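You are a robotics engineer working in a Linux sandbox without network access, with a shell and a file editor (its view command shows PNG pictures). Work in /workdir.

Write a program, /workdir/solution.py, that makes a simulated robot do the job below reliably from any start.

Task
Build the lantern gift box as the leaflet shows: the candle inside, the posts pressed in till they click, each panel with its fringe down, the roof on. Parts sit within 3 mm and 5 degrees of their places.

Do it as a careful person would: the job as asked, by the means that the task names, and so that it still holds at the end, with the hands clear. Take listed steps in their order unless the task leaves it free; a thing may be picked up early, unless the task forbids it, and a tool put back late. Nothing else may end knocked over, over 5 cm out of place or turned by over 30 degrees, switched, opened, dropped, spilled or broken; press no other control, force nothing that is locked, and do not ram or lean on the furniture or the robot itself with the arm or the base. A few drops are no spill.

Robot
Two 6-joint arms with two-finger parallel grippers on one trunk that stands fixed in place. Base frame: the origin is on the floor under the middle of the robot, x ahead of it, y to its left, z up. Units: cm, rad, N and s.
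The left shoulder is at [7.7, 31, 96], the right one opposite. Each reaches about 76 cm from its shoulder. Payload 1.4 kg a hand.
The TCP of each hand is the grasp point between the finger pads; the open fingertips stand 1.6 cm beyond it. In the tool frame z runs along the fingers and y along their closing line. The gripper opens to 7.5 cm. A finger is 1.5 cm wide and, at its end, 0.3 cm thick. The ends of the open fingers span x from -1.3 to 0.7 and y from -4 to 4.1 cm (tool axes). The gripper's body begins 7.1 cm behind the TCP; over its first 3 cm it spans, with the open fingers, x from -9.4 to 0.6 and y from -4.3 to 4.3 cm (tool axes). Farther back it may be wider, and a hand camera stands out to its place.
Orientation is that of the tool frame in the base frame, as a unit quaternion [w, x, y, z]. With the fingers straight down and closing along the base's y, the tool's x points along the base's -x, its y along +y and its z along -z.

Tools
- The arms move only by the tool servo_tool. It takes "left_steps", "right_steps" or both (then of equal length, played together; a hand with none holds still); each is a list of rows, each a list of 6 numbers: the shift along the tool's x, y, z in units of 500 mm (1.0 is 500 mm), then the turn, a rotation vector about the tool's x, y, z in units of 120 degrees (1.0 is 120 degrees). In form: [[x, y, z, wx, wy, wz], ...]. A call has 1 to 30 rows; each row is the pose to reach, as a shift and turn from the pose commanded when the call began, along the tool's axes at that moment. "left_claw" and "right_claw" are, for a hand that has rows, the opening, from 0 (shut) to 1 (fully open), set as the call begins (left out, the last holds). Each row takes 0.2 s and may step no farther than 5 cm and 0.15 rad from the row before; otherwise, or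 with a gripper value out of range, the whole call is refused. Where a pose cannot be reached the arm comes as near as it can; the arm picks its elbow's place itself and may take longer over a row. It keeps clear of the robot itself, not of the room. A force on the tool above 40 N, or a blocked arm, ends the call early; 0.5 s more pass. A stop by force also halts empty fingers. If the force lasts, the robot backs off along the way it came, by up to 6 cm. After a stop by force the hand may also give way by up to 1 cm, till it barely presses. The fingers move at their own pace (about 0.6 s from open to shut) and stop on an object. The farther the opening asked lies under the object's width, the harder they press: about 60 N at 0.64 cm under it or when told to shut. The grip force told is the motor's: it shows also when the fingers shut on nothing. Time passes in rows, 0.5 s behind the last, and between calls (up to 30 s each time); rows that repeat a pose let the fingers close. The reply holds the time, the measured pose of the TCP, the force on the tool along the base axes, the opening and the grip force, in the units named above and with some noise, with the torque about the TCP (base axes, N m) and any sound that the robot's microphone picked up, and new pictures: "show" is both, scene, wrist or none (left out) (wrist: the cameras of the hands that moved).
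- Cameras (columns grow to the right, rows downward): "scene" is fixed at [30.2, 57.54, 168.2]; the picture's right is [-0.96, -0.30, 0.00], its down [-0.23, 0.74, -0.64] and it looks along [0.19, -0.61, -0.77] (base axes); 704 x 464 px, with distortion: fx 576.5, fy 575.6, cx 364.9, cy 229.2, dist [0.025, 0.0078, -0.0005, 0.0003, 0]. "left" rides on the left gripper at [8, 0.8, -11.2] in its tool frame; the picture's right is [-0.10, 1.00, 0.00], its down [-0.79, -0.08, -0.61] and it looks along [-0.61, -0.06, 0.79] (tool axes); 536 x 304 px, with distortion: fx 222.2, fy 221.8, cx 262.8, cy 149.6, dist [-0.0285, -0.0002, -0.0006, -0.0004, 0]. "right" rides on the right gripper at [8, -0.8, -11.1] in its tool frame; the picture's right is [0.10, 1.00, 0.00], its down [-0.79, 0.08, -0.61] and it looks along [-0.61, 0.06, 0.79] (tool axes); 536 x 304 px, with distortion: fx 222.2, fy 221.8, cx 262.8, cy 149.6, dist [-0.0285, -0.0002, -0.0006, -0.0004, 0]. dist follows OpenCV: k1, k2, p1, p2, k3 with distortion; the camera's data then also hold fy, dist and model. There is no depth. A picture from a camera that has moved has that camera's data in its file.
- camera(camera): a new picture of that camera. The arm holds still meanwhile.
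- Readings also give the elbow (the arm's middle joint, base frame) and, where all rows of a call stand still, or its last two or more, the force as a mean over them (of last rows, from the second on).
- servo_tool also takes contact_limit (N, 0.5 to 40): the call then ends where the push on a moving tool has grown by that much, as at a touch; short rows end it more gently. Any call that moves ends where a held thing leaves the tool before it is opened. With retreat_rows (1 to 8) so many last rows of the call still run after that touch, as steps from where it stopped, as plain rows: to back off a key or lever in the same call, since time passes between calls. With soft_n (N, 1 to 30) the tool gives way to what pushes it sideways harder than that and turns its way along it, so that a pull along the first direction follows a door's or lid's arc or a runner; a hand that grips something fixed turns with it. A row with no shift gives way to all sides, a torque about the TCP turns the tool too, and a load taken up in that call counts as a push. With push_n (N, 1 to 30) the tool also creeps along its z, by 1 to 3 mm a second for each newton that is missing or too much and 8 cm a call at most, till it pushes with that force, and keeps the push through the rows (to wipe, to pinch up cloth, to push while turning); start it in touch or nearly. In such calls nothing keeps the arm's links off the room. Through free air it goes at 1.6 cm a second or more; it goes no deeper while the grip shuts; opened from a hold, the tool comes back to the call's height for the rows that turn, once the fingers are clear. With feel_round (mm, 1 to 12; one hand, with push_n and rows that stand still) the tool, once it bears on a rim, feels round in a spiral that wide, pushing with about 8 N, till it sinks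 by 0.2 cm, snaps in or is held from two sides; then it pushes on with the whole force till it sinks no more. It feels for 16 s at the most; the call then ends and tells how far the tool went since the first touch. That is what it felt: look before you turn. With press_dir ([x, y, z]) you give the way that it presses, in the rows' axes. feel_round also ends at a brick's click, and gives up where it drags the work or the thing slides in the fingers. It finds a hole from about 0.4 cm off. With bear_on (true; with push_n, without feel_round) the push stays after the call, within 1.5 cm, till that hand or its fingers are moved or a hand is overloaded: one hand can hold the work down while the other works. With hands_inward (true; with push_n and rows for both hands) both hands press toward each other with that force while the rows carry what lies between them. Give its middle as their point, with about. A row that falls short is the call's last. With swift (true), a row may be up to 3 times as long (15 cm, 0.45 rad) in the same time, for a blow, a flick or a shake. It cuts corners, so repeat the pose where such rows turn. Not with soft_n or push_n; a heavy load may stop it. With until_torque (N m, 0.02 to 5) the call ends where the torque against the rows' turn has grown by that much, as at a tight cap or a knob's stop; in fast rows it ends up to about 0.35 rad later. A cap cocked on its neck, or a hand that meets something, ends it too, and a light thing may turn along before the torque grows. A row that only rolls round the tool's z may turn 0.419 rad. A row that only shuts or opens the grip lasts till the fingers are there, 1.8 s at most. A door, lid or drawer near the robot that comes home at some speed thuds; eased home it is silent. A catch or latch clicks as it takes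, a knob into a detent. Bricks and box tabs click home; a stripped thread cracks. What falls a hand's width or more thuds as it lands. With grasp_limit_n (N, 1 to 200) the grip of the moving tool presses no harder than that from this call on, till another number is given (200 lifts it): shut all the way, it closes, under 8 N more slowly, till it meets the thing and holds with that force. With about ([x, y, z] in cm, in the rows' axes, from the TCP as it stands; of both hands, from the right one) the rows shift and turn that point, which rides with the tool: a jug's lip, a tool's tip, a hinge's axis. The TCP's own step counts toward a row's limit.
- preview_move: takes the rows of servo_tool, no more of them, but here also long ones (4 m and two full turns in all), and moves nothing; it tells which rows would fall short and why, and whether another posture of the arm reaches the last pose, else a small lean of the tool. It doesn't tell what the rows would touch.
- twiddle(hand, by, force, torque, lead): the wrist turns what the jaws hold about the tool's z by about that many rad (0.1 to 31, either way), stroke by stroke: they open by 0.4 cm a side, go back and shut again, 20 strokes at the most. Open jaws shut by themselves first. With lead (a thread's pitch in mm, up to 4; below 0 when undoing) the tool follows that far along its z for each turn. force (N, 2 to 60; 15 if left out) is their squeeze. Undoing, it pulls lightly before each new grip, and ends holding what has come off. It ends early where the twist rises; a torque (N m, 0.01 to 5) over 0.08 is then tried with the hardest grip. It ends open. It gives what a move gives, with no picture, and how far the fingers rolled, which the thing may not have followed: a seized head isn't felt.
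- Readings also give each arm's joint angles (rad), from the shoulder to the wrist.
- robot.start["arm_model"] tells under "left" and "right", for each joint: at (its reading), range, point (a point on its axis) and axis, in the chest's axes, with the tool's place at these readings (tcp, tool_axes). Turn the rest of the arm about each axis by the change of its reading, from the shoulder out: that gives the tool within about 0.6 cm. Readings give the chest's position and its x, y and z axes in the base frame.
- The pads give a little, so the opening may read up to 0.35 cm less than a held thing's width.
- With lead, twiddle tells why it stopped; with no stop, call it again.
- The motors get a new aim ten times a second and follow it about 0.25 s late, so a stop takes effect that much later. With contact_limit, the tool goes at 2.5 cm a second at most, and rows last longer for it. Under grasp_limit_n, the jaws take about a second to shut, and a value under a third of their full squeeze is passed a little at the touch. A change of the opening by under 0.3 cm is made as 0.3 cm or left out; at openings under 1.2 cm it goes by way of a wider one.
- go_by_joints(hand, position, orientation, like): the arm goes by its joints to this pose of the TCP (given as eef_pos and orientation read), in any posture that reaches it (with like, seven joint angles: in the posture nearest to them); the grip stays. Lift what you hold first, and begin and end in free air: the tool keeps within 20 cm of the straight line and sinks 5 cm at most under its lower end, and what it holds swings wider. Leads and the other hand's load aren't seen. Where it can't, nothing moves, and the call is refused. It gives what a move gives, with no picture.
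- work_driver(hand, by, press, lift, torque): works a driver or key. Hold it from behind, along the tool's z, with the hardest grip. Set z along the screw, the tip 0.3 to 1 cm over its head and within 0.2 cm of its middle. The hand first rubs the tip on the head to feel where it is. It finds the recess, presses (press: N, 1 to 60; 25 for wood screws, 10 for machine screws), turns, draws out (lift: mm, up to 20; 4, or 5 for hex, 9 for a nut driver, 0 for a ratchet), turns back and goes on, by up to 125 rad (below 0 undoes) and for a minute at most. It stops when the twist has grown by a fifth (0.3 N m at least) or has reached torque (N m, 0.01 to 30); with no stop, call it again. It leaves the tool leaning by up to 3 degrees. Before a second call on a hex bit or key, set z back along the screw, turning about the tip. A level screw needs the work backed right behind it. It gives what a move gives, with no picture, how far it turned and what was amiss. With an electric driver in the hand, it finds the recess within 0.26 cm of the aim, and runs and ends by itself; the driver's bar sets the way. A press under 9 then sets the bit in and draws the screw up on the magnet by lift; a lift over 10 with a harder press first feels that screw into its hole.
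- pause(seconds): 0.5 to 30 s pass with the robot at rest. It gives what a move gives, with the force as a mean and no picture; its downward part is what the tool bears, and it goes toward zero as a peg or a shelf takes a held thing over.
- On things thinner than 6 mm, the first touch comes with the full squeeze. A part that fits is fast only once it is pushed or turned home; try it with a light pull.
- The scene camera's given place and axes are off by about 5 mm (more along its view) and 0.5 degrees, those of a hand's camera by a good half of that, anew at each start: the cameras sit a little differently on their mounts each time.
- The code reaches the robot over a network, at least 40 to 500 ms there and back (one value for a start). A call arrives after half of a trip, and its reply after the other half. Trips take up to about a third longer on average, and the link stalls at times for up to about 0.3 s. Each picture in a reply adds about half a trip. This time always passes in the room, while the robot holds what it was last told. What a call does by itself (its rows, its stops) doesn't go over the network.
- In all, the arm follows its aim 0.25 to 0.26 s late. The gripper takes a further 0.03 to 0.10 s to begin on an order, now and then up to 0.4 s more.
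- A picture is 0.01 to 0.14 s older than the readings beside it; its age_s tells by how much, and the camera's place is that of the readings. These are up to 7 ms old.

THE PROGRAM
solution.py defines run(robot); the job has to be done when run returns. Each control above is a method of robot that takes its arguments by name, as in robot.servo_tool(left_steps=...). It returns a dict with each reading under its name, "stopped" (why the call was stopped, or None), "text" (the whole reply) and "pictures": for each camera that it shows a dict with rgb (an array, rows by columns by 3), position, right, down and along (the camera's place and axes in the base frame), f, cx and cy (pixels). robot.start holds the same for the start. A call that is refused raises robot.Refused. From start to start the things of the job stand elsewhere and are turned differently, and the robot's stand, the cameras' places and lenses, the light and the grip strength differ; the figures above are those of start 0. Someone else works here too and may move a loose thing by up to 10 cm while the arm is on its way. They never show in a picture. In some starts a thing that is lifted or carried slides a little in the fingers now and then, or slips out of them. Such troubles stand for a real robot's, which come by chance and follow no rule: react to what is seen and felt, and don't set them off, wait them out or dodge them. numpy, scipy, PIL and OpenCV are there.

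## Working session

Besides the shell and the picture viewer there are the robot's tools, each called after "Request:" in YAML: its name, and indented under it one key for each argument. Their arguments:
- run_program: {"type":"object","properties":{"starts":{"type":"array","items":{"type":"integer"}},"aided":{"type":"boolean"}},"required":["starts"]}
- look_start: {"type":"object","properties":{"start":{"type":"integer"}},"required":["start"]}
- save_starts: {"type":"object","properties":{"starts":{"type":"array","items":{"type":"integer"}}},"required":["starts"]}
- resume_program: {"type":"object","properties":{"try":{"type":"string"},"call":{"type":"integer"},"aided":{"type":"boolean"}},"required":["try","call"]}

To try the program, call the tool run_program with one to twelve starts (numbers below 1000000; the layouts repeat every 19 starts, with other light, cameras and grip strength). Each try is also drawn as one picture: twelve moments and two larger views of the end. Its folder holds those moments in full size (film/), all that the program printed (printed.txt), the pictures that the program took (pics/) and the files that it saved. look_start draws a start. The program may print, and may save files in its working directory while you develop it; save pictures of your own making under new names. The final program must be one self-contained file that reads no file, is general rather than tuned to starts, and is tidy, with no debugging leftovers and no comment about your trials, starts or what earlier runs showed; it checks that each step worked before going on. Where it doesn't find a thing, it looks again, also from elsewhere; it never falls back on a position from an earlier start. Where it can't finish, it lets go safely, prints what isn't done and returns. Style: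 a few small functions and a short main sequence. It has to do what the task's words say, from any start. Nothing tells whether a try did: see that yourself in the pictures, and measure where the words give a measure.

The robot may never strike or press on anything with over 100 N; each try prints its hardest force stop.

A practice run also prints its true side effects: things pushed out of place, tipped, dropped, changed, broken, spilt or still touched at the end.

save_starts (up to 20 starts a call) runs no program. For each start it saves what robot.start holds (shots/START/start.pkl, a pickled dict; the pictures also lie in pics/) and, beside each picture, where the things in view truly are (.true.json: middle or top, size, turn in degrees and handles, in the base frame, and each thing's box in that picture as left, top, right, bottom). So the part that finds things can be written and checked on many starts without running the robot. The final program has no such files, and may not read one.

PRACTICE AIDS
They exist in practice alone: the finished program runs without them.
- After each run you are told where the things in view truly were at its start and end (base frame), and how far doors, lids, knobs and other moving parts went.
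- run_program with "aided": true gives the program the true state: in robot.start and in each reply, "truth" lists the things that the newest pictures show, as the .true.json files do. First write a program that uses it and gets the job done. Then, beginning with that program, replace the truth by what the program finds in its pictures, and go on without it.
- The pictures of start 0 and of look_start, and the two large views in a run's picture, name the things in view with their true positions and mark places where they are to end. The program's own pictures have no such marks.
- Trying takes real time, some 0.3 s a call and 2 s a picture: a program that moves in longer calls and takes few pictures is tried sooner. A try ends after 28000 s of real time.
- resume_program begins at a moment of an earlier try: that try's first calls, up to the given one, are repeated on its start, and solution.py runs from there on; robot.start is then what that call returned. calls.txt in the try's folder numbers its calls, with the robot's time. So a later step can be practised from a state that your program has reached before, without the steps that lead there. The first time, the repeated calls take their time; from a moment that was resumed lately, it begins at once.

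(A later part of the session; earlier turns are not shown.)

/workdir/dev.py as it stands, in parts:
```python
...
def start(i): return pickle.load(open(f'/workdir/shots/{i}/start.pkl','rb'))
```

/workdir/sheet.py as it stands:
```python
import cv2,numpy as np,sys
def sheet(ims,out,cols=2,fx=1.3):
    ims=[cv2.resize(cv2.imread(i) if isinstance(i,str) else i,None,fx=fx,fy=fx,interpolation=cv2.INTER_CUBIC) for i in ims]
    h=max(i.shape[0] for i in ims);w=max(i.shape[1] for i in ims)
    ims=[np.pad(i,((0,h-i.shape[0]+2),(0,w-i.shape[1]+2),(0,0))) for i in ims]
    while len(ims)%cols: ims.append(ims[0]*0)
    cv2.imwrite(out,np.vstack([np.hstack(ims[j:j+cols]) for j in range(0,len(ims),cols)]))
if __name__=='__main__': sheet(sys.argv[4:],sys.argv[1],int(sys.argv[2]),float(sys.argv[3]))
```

View /workdir/v/a.png

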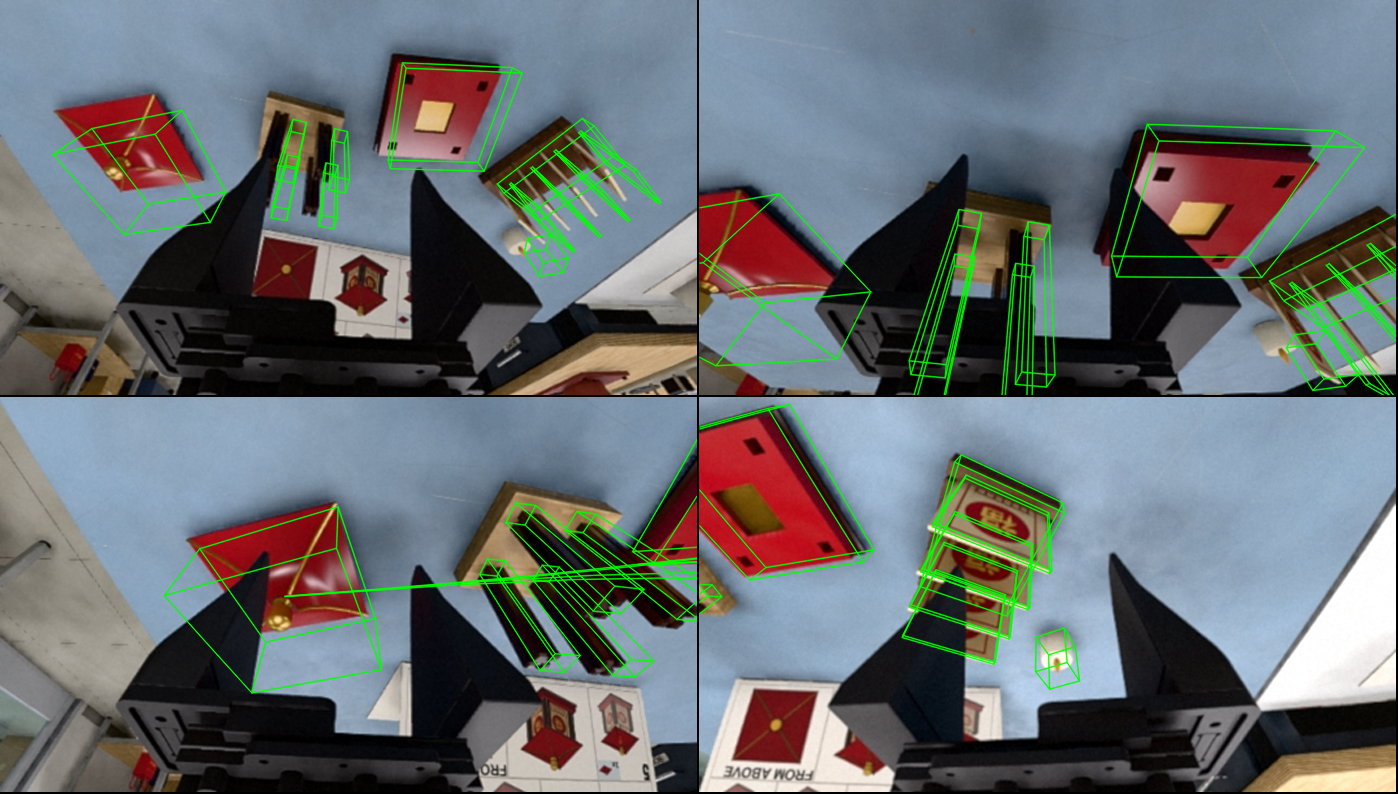

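View /workdir/v/b.png

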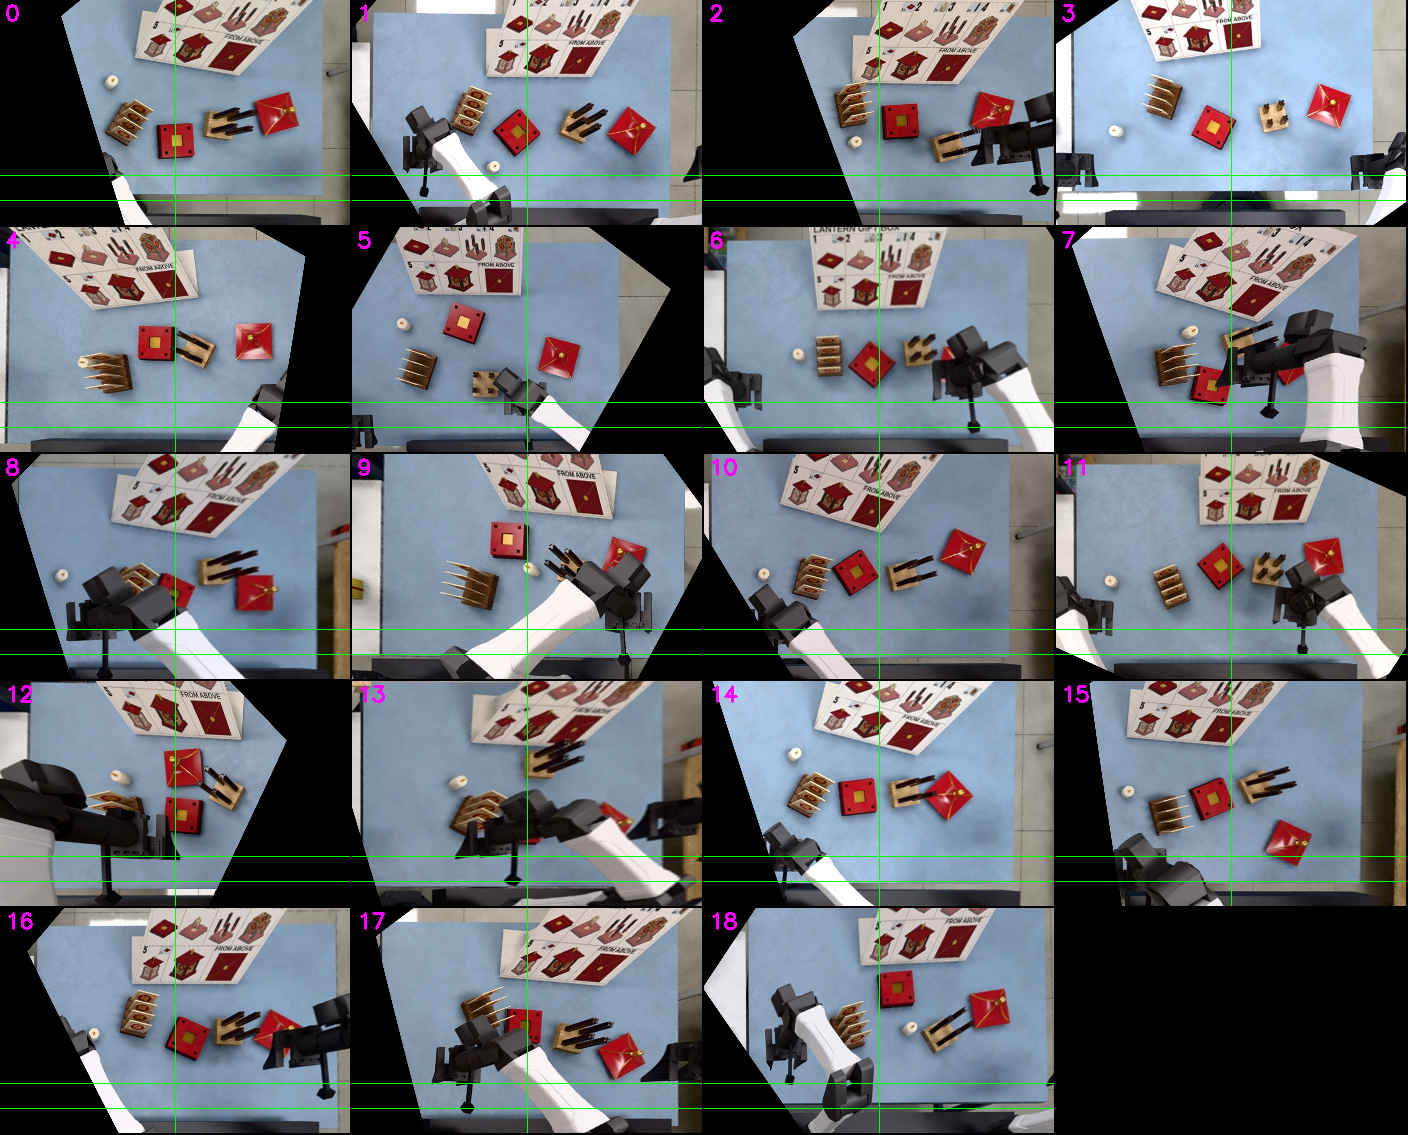

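```bash
cd /workdir; cat > explib.py <<'E'
import numpy as np, pickle
from scipy.spatial.transform import Rotation as Rot
LOG=[]
def rot(w): return Rot.from_rotvec(w).as_matrix()
DOWN=np.diag([-1.,1,-1])
def ori(psi,th,roll=0): return rot([0,0,np.radians(psi)])@rot([0,-np.radians(th),0])@rot([np.radians(roll),0,0])@DOWN
def ik(p,R,y0):
    W=p-4.4*R[:,0]-16.63*R[:,2]-[6,y0,96]
    a=np.arctan2(W[1],W[0]);Rl=rot([0,0,-a])@R;z=Rl[:,2]
    q5=np.arcsin(z[1]);ph=np.arctan2(z[0],-z[2])
    r=np.hypot(W[0],W[1])-2-7.4*np.sin(ph);h=W[2]+7.4*np.cos(ph)
    D=np.hypot(r,h);l1,l2=26.4,25.224
    e=np.arccos(min(1,(D*D-l1*l1-l2*l2)/(2*l1*l2)));q2=np.arctan2(r,h)-np.arctan2(l2*np.sin(e),l1+l2*np.cos(e))
    q3=e+np.arctan2(6,24.5);q4=np.pi-ph-q2-q3
    M=(rot([0,-ph,0])@rot([q5,0,0])@DOWN).T@Rl;q6=np.arctan2(M[1,0],M[0,0])
    return np.array([a,q2,q3,q4,q5,q6])
def fk(q,y0):
    a,q2,q3,q4,q5,q6=q;ph=np.pi-q2-q3-q4;f=q2+q3-np.arctan2(6,24.5)
    r=2+26.4*np.sin(q2)+25.224*np.sin(f)+7.4*np.sin(ph);h=26.4*np.cos(q2)+25.224*np.cos(f)-7.4*np.cos(ph)
    R=rot([0,0,a])@rot([0,-ph,0])@rot([q5,0,0])@DOWN@rot([0,0,q6])
    return np.array([6+r*np.cos(a),y0+r*np.sin(a),96+h])+4.4*R[:,0]+16.63*R[:,2],R
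def margin(q): return min(1.536-abs(q[3]),1.536-abs(q[4]),2.059-abs(q[5]),q[2]-.4,2.059-q[1],3.05-q[2])
class Arm:
    def __init__(s,robot,side):
        s.robot=robot;s.side=side;s.y0=30 if side=='left' else -30;s.read(robot.start);s.pc=s.p.copy();s.Rc=s.R.copy();s.home=(s.pc,s.Rc)
    def read(s,r):
        s.p=np.array(r[s.side+'_eef_pos']);q=r[s.side+'_orientation'];s.R=Rot.from_quat([*q[1:],q[0]]).as_matrix();s.r=r
    def go(s,p,R=None,claw=None,show=None,hold=0,step=3,tag='',line=None,**kw):
        R=s.Rc if R is None else R;p=np.array(p,float)
        q0,q1=ik(s.pc,s.Rc,s.y0),ik(p,R,s.y0)
        if margin(q1)<0: print('UNREACHABLE',tag,q1.round(2));return
        d=np.linalg.norm(p-s.pc);w=Rot.from_matrix(s.Rc.T@R).as_rotvec()
        n=int(max(1,np.ceil(d/step),np.ceil(np.linalg.norm(w)/.1)))
        if n+hold>30: n=30-hold
        if line is None: line=np.linalg.norm(w)<.05 and d<16
        P=[(s.pc+(p-s.pc)*t,s.Rc@rot(w*t)) if line else fk(q0+(q1-q0)*t,s.y0) for t in np.arange(1,n+1)/n]
        P+=P[-1:]*hold
        rows=[list(np.r_[s.Rc.T@(a-s.pc)/50,Rot.from_matrix(s.Rc.T@b).as_rotvec()/(2*np.pi/3)]) for a,b in P]
        a={s.side+'_steps':rows,**kw}
        if claw is not None:a[s.side+'_claw']=claw
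        if show:a['show']=show
        r=s.robot.servo_tool(**a);s.pc=p;s.Rc=R;s.read(r)
        LOG.append((tag,s.side,p,R,r))
        print(tag,s.side,'cmd',p.round(2),'err',(s.p-p).round(2),np.degrees(Rot.from_matrix(s.R@R.T).as_rotvec()).round(2),'F',r[s.side+'_ft_force'],'w',r[s.side+'_width'],r['stopped'],r['clock'])
        std=('stopped','text','clock','truth','pictures')
        for k in r:
            if not(k in std or k.startswith(('left_','right_','chest')) or 'allow a turn' in k): print('   >',k,r[k])
        if r['stopped'] or 'push_n' in kw or 'soft_n' in kw or 'reach' in r['text']: s.pc=s.p.copy();s.Rc=s.R.copy()
        return r
    def by(s,d,**kw): return s.go(s.pc+d,**kw)
def look(robot,cam,tag=''):
    r=robot.camera(camera=cam);LOG.append((tag,cam,None,None,r));return r
def up(c,z): return np.array([c[0],c[1],z])
def run(robot):
    try: main(robot)
    finally: pickle.dump(LOG,open('log.pkl','wb'))
E
cat > e.py <<'E'
def main(robot):
    T=robot.start['truth']
    g=lambda n:[t for t in T if t['name']==n]
    L,R=Arm(robot,'left'),Arm(robot,'right')
    c=np.array(g('lantern base')[0]['centre'])
    L.go(up(c,97),ori(-37,25),show='wrist',tag='b',claw=1)
    for psi,th,z in((-37,20,88),(0,20,85),(-80,20,85),(-37,8,83),(-37,35,84),(-37,20,80)):
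        L.go(up(c,z),ori(psi,th),show='wrist',tag='b')
    L.go(up(c,80),ori(-37,15),claw=0,hold=3,show='wrist',tag='shut')
    r=L.go(up(c,75),contact_limit=6,step=.5,show='wrist',tag='touch');print(r['text'])
    L.by([0,0,.1])
    for i in range(6): L.by([-1.8,0,0],step=.5,hold=3,tag='drag')
    L.by([0,0,6],show='both',tag='dragged')
    L.go(up(L.pc,96),ori(-30,20))
    # push the rack from its left side
    k=g('panel rack')[0];kc=np.array(k['centre']);u=np.array([np.cos(np.radians(k['yaw'])),np.sin(np.radians(k['yaw'])),0])
    p=kc-u*9
    L.go(up(p,96),ori(0,15));L.go(up(p,76.9),show='wrist',tag='rack')
    for i in range(5): L.by(u*1.2,step=.5,hold=3,tag='pushrack',contact_limit=20)
    L.by(-u*3,show='both');L.by([0,0,19]);L.go(*L.home)
    pc=np.mean([t['centre'] for t in g('lantern post')],0)
    p=pc+[0,-9,0]
    R.go(up(p,97),ori(0,20),claw=0);R.go(up(p,79));R.go(up(p,75),contact_limit=6,step=.5,show='wrist',tag='touch');R.by([0,0,1])
    for i in range(5): R.by([0,1.2,0],step=.5,hold=3,tag='pushstand',contact_limit=20)
    R.by([0,-3,0],show='both');R.by([0,0,19]);R.go(*R.home,show='both')
E
cat explib.py e.py > solution.py
```

```text
(no output)
```

Request:
run_program:
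  starts: [0]
  aided: true

```text
start 0: the program ran to its end; ended at 95 s after 39 calls; force stops 0; side effects: none; picture: runs/003_start0/film.png
truly, at the start (base frame, cm): lantern base middle [44.3, 1.0, 75.2], turned -176.0 degrees; battery candle middle [67.0, 26.8, 76.8], turned -160.0 degrees; lantern panel middle [46.0, 23.7, 79.6], turned -121.0 degrees; lantern panel middle [49.2, 21.8, 79.6], turned -121.0 degrees; lantern panel middle [52.3, 19.8, 79.6], turned -121.0 degrees; lantern panel middle [55.5, 17.9, 79.6], turned -121.0 degrees; lantern roof middle [55.3, -38.9, 77.5], turned 16.0 degrees; lantern post middle [48.0, -12.9, 80.5], turned -98.0 degrees; lantern post middle [53.5, -13.7, 80.5], turned -98.0 degrees; lantern post middle [47.2, -18.5, 80.5], turned -98.0 degrees; lantern post middle [52.7, -19.3, 80.5], turned -98.0 degrees; panel rack middle [50.8, 20.8, 75.2], turned -121.0 degrees; yellow gift soap middle [49.0, 71.5, 75.6], turned 0.0 degrees
truly, at the end (base frame, cm): lantern base middle [41.2, 0.8, 75.2], turned -177.0 degrees; battery candle middle [67.0, 26.8, 76.8], turned -160.0 degrees; lantern panel middle [44.7, 22.5, 79.6], turned -118.0 degrees; lantern panel middle [46.6, 18.5, 79.7], turned -118.0 degrees; lantern panel middle [55.1, 34.7, 74.1], turned -112.0 degrees; lantern panel middle [53.7, 15.9, 79.7], turned -118.0 degrees; lantern roof middle [55.3, -38.9, 77.5], turned 16.0 degrees; lantern post middle [48.5, -10.4, 80.5], turned -102.0 degrees; lantern post middle [54.0, -11.5, 80.5], turned -102.0 degrees; lantern post middle [47.4, -15.8, 80.5], turned -102.0 degrees; lantern post middle [52.8, -17.0, 80.5], turned -99.0 degrees; panel rack middle [49.6, 19.8, 75.2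], turned -118.0 degrees
.53 -0.12] F [2.2, -1.2, 0.9] w 0.0 None 43.7
UNREACHABLE  [-0.03  1.05  0.31  1.53  0.01 -0.03]
rack left cmd [55.44 28.51 76.9 ] err [ 1.   -0.32  1.19] [-0.43 -2.32  0.25] F [0.2, -0.8, 1.3] w 0.0 None 47.5
pushrack left cmd [54.82 27.49 76.9 ] err [1.09 0.27 0.93] [ 0.02 -2.44  0.22] F [1.3, 0.3, 3.2] w 0.0 None 49.9
pushrack left cmd [54.2  26.46 76.9 ] err [0.46 0.17 0.69] [ 0.06 -1.01  0.16] F [1.0, -0.2, 2.7] w 0.0 None 52.0
pushrack left cmd [53.58 25.43 76.9 ] err [0.63 0.21 0.46] [ 0.2  -1.28  0.32] F [0.8, 0.3, -0.2] w 0.0 None 54.2
pushrack left cmd [52.96 24.4  76.9 ] err [0.51 0.39 0.17] [ 0.66 -0.8   0.49] F [1.8, 0.5, 0.6] w 0.0 None 56.3
pushrack left cmd [52.35 23.37 76.9 ] err [0.53 0.52 0.22] [ 0.88 -0.97  0.31] F [1.1, 1.3, -0.1] w 0.0 None 58.5
 left cmd [53.89 25.94 76.9 ] err [ 0.03 -0.04  0.15] [ 0.25 -0.2   0.29] F [-3.5, -0.2, -0.5] w 0.0 None 59.9
 left cmd [53.89 25.94 95.9 ] err [ 0.04 -0.15 -0.5 ] [0.23 0.51 0.11] F [0.6, 0.7, -2.1] w 0.0 None 62.7
 left cmd [27.34 44.82 96.12] err [ 0.1  -0.02  0.1 ] [ 0.11  0.   -0.  ] F [3.1, 1.1, 1.1] w 0.0 None 65.9
 right cmd [ 50.35 -25.1   97.  ] err [-0.1   0.01  0.17] [0.23 0.08 0.04] F [5.2, 1.1, 2.1] w 0.0 None 69.3
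 right cmd [ 50.35 -25.1   79.  ] err [0.02 0.09 0.19] [ 0.25 -0.28 -0.07] F [-0.6, 0.2, 2.1] w 0.0 None 71.5
touch right cmd [ 50.35 -25.1   75.  ] err [0.03 0.14 0.39] [ 0.25 -0.28 -0.07] F [0.1, -0.8, -0.2] w 0.0 None 74.1
 right cmd [ 50.35 -25.1   76.  ] err [-0.37  0.2  -0.41] [0.09 0.55 0.13] F [0.9, -0.7, -2.3] w 0.0 None 75.5
pushstand right cmd [ 50.35 -23.9   76.  ] err [-0.19 -0.07 -0.11] [ 0.25  0.08 -0.07] F [0.0, -0.6, -0.1] w 0.0 None 77.7
pushstand right cmd [ 50.35 -22.7   76.  ] err [-0.08 -0.02  0.07] [ 0.34 -0.17  0.06] F [-0.4, -0.1, -0.1] w 0.0 None 79.8
pushstand right cmd [ 50.35 -21.5   76.  ] err [ 0.17 -0.43  0.3 ] [ 0.01 -0.62 -0.7 ] F [0.1, -2.0, 1.1] w 0.0 None 82.0
pushstand right cmd [ 50.35 -20.3   76.  ] err [ 0.09 -0.24  0.48] [-0.09 -0.39 -0.13] F [-2.0, -0.7, 1.1] w 0.0 None 84.2
pushstand right cmd [ 50.35 -19.1   76.  ] err [ 0.18 -0.37  0.51] [-0.05 -0.62 -0.36] F [-0.9, -2.2, 2.1] w 0.0 None 86.4
 right cmd [ 50.35 -22.1   76.  ] err [0.56 0.46 0.36] [ 0.6  -1.09 -0.13] F [0.5, 1.0, 0.0] w 0.0 None 87.6
 right cmd [ 50.35 -22.1   95.  ] err [-0.14 -0.05 -0.53] [ 0.15  0.19 -0.21] F [-3.8, 0.1, -2.0] w 0.0 None 90.4
 right cmd [ 24.9  -47.88 100.25] err [ 0.24  0.01 -0.11] [-0.23 -0.11  0.12] F [1.3, -0.4, 0.0] w 0.0 None 94.0
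```

```bash
cd /workdir; grep -v '^left_\|^right_\|^chest' runs/003_start0/printed.txt | cut -c1-220 | head -24; cat > lg.py <<'E'
from dev import *
import sys,glob
def log(n): return pickle.load(open(glob.glob(f'/workdir/runs/{n:03d}_*')[0]+'/log.pkl','rb'))
def pics(n): return [(l[0],c,p,l) for l in log(n) for c,p in l[4].get('pictures',{}).items()]
if __name__=='__main__':
    P=pics(int(sys.argv[1]));print([(i,p[0],p[1]) for i,p in enumerate(P)])
    if len(sys.argv)>2: sheet([P[int(i)][2]['rgb'][...,::-1].copy() for i in sys.argv[4:]],'v/a.png',int(sys.argv[2]),float(sys.argv[3]))
E
python3 lg.py 3 2 1.3 1 2 4 6 7 8 11 15
```

```text
b left cmd [44.3  1.  97. ] err [ 0.07 -0.05 -0.12] [-0.07  0.06  0.19] F [3.1, -1.8, 1.5] w 7.5 None 4.0
b left cmd [44.3  1.  88. ] err [ 0.06 -0.17  0.19] [-0.14 -0.49 -0.06] F [3.6, -3.3, -0.5] w 7.5 None 5.8
b left cmd [44.3  1.  85. ] err [ 0.13 -0.04  0.32] [-0.21 -0.39 -0.15] F [2.6, -1.1, 1.3] w 7.5 None 8.3
b left cmd [44.3  1.  85. ] err [-0.03 -0.13  0.17] [ 0.15 -0.13 -0.09] F [4.5, -2.6, 0.2] w 7.5 None 12.4
b left cmd [44.3  1.  83. ] err [0.11 0.09 0.13] [-0.33 -0.   -0.32] F [-1.2, 2.0, -0.4] w 7.5 None 15.2
b left cmd [44.3  1.  84. ] err [ 0.04  0.04 -0.23] [0.01 0.42 0.17] F [3.3, -2.2, -2.2] w 7.5 None 17.4
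b left cmd [44.3  1.  80. ] err [0.05 0.05 0.12] [-0.12 -0.37  0.04] F [-4.9, 2.5, 0.2] w 7.5 None 19.2
shut left cmd [44.3  1.  80. ] err [0.05 0.07 0.09] [-0.14 -0.22 -0.05] F [-1.6, 0.7, 0.4] w 0.0 None 21.2
touch left cmd [44.3  1.  75. ] err [0.05 0.01 2.46] [-0.1  -0.12 -0.05] F [0.0, 0.1, 0.8] w 0.0 stopped in row 9 (left hand): the force on the tool changed by as much as was asked; the commanded pose now lies on the row
   > stopped in row 9 (left hand) the force on the tool changed by as much as was asked; the commanded pose now lies on the row's line, as far along as the tool got
clock: 24.2
left joints allow a turn about the tool's z of: [2.094, -2.094]
stopped in row 9 (left hand): the force on the tool changed by as much as was asked; the commanded pose now lies on the row's line, as far along as the tool got
 left cmd [44.35  1.01 77.56] err [ 0.01  0.   -0.07] [0. 0. 0.] F [1.8, -0.5, 0.4] w 0.0 None 25.6
drag left cmd [42.55  1.01 77.56] err [ 0.3   0.   -0.09] [-0.04 -0.11  0.  ] F [2.2, -0.5, 0.5] w 0.0 None 28.0
drag left cmd [40.75  1.01 77.56] err [ 1.24 -0.09  0.26] [-0.51 -2.14  0.26] F [3.3, -0.9, 0.1] w 0.0 None 30.3
drag left cmd [38.95  1.01 77.56] err [ 1.71 -0.18  0.41] [-0.58 -2.97  0.51] F [2.5, -1.6, 0.4] w 0.0 None 32.7
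drag left cmd [37.15  1.01 77.56] err [ 1.66 -0.3   0.56] [-0.69 -3.29  0.52] F [2.3, 0.2, 2.0] w 0.0 None 35.0
drag left cmd [35.35  1.01 77.56] err [ 1.47 -0.27  0.56] [-0.68 -2.92  0.53] F [1.4, -0.3, 1.1] w 0.0 None 37.4
drag left cmd [33.55  1.01 77.56] err [ 1.47 -0.35  0.57] [-0.78 -2.9   0.37] F [1.7, -0.5, 2.3] w 0.0 None 39.8
dragged left cmd [33.55  1.01 83.56] err [0.05 0.23 0.02] [ 0.66 -0.22 -0.02] F [0.2, -0.3, -0.6] w 0.0 None 41.1
 left cmd [33.55  1.01 96.  ] err [ 0.03 -0.05 -0.28] [ 0.16  0.53 -0.12] F [2.2, -1.2, 0.9] w 0.0 None 43.7
UNREACHABLE  [-0.03  1.05  0.31  1.53  0.01 -0.03]
rack left cmd [55.44 28.51 76.9 ] err [ 1.   -0.32  1.19] [-0.43 -2.32  0.25] F [0.2, -0.8, 1.3] w 0.0 None 47.5
[(0, 'b', 'left'), (1, 'b', 'left'), (2, 'b', 'left'), (3, 'b', 'left'), (4, 'b', 'left'), (5, 'b', 'left'), (6, 'b', 'left'), (7, 'shut', 'left'), (8, 'touch', 'left'), (9, 'dragged', 'scene'), (10, 'dragged', 'left'), (11, 'rack', 'left'), (12, '', 'scene'), (13, '', 'left'), (14, 'touch', 'right'), (15, '', 'scene'), (16, '', 'right'), (17, '', 'scene'), (18, '', 'right')]
```

View /workdir/v/a.png

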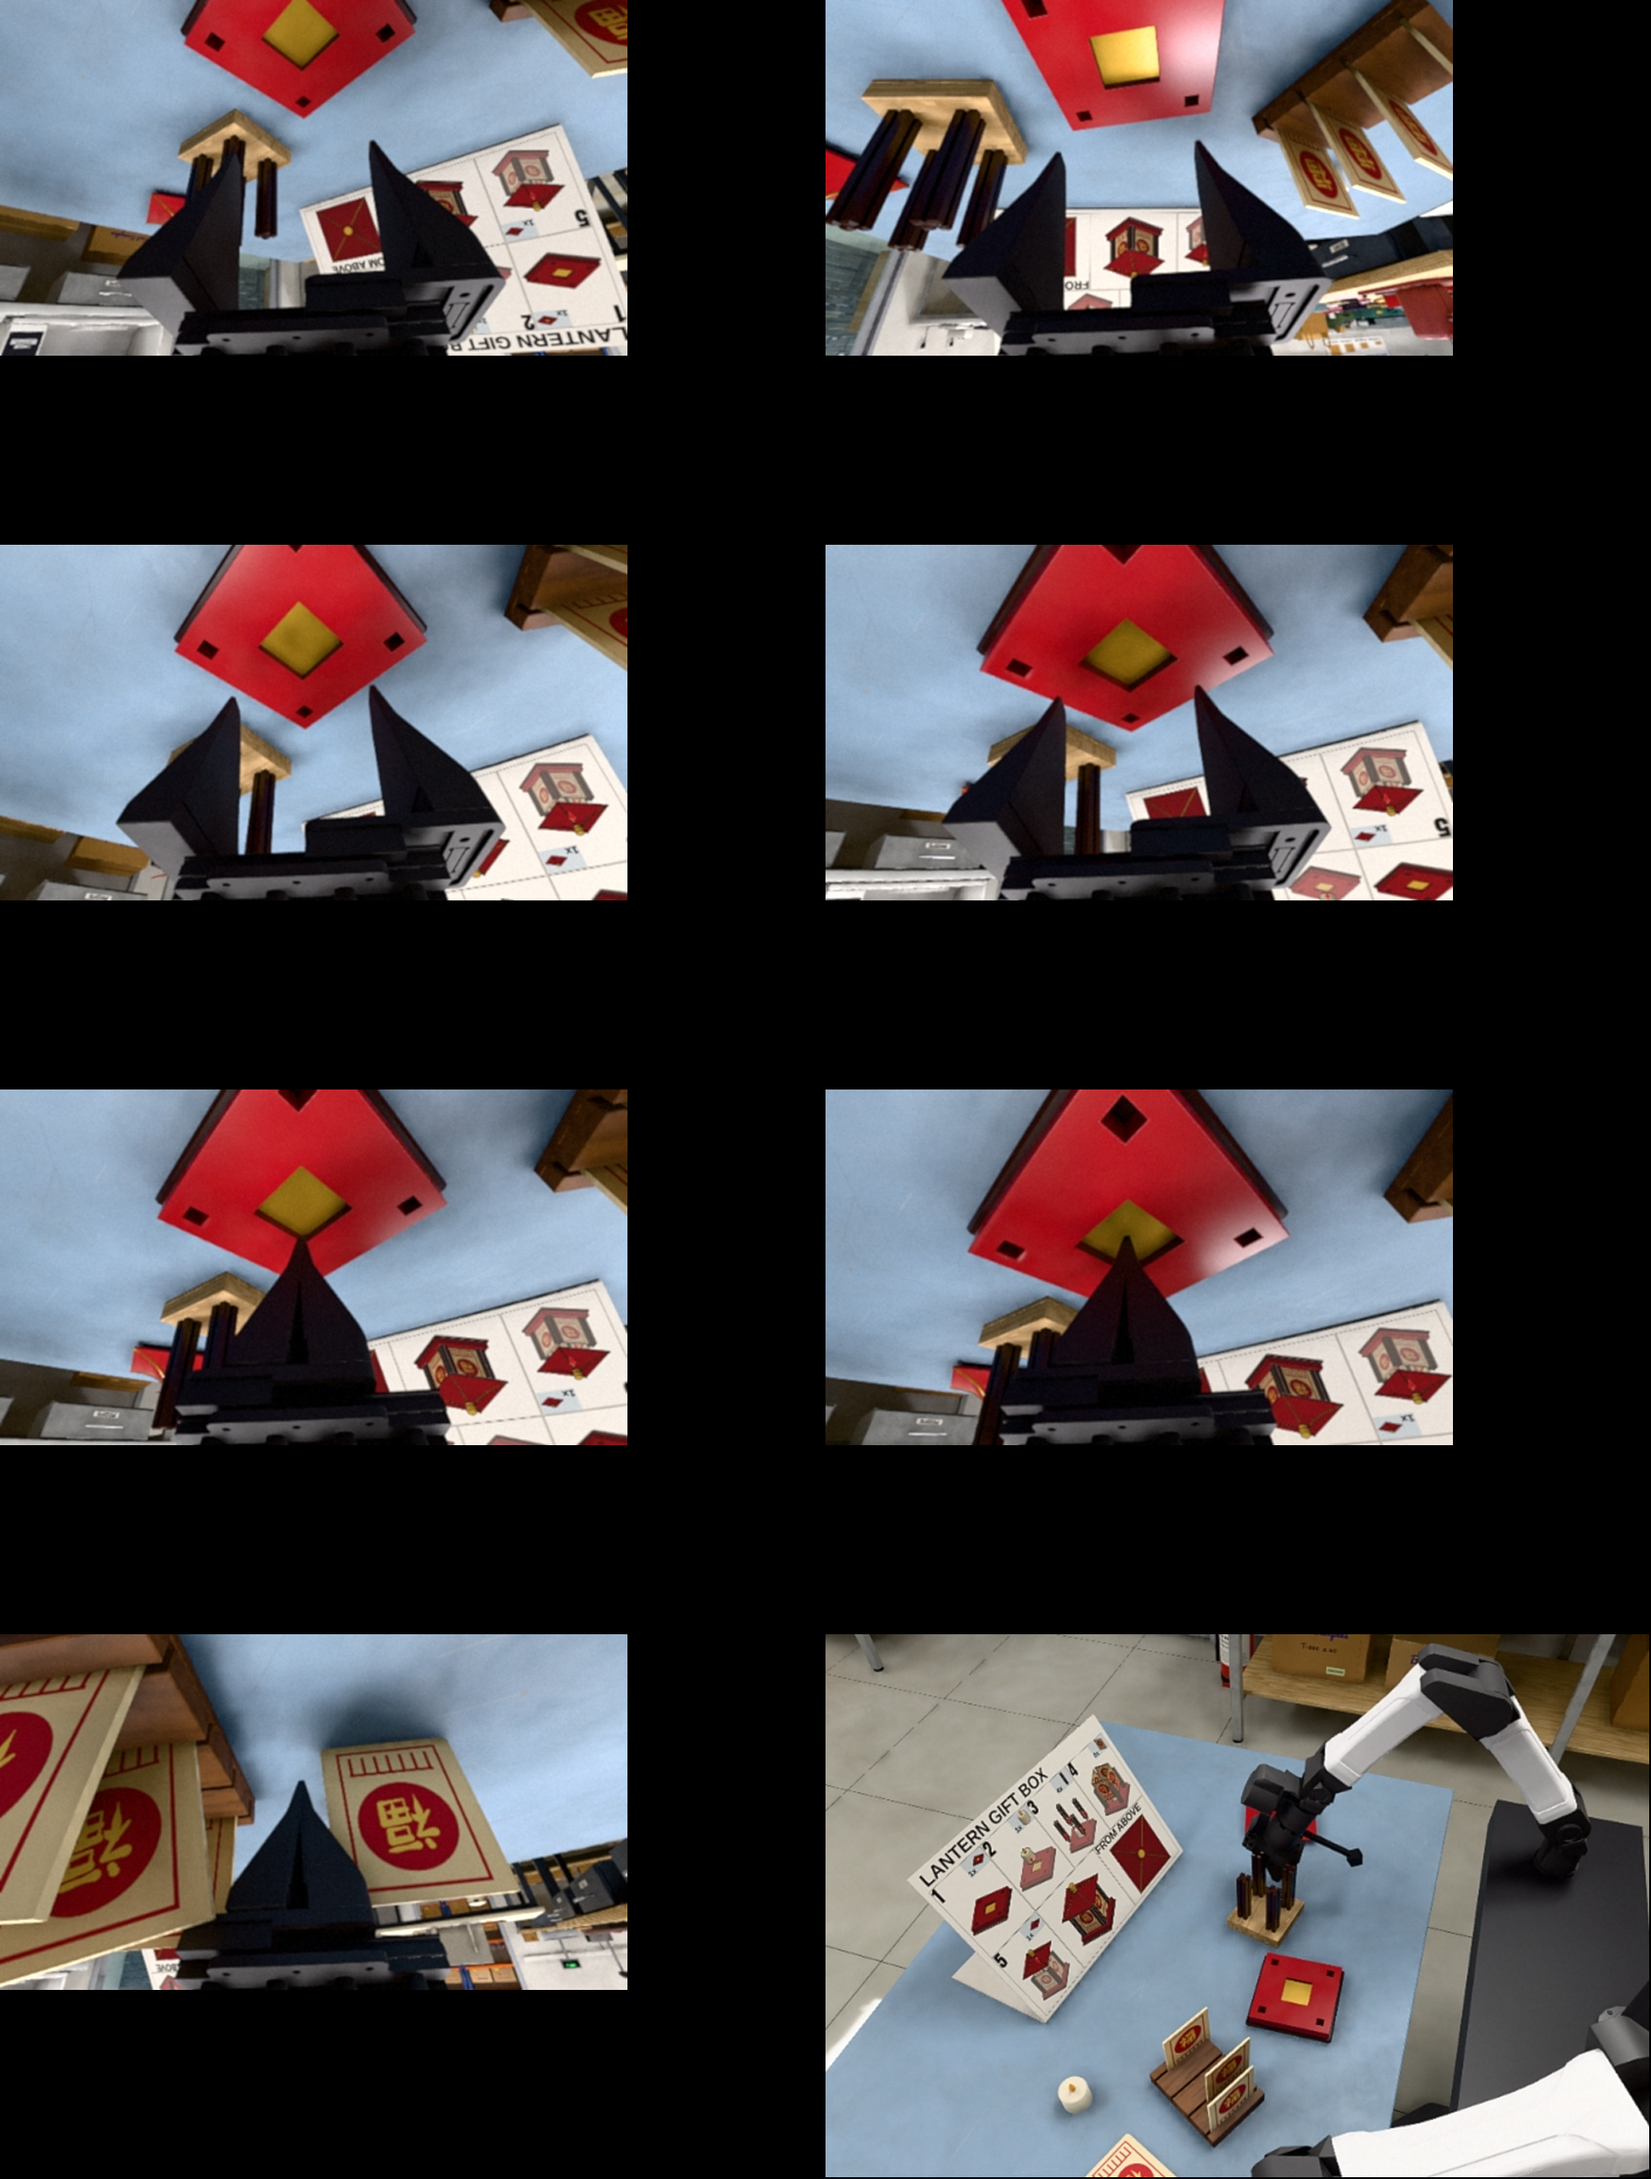

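```bash
cd /workdir
cat > e.py <<'E'
def main(robot):
    T=robot.start['truth']
    g=lambda n:[t for t in T if t['name']==n]
    L,R=Arm(robot,'left'),Arm(robot,'right')
    c=np.array(g('lantern base')[0]['centre']);rng=np.random.default_rng(1)
    pc=np.mean([t['centre'] for t in g('lantern post')],0);kc=np.mean([t['centre'] for t in g('lantern panel')],0)
    rc=np.array(g('lantern roof')[0]['centre']);cc=np.array(g('battery candle')[0]['centre'])
    for A,things in((R,[c,pc,c,rc]),(L,[c,kc,c,kc])):
        n=0
        while n<22:
            t=things[n*4//22];psi=np.degrees(np.arctan2(t[1]-A.y0,t[0]-6))+rng.uniform(-95,95);th=rng.uniform(-5,30);z=rng.uniform(91,99)
            Rr=ori(psi,th,rng.uniform(-12,12));cam=8*Rr[:,0]-11.2*Rr[:,2];d=-.34*Rr[:,0]+.94*Rr[:,2]
            p=up(t,z)-up(cam+d*(z+cam[2]-76)/-d[2],0)+up(rng.uniform(-4,4,2),0)
            if margin(ik(p,Rr,A.y0))<.05 or p[0]<20:continue
            q0,q1=ik(A.pc,A.Rc,A.y0),ik(p,Rr,A.y0)
            if min(fk(q0+(q1-q0)*s,A.y0)[0][2] for s in np.linspace(0,1,9))<90.5 or abs(q1-q0).max()>2.5:continue
            A.go(p,Rr,show='wrist',tag='cal',hold=1);n+=1
        A.go(up(A.pc,99),ori(0,25)) ;A.go(*A.home)
    look(robot,'scene')
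E
cat explib.py e.py > solution.py
```

```text
(no output)
```

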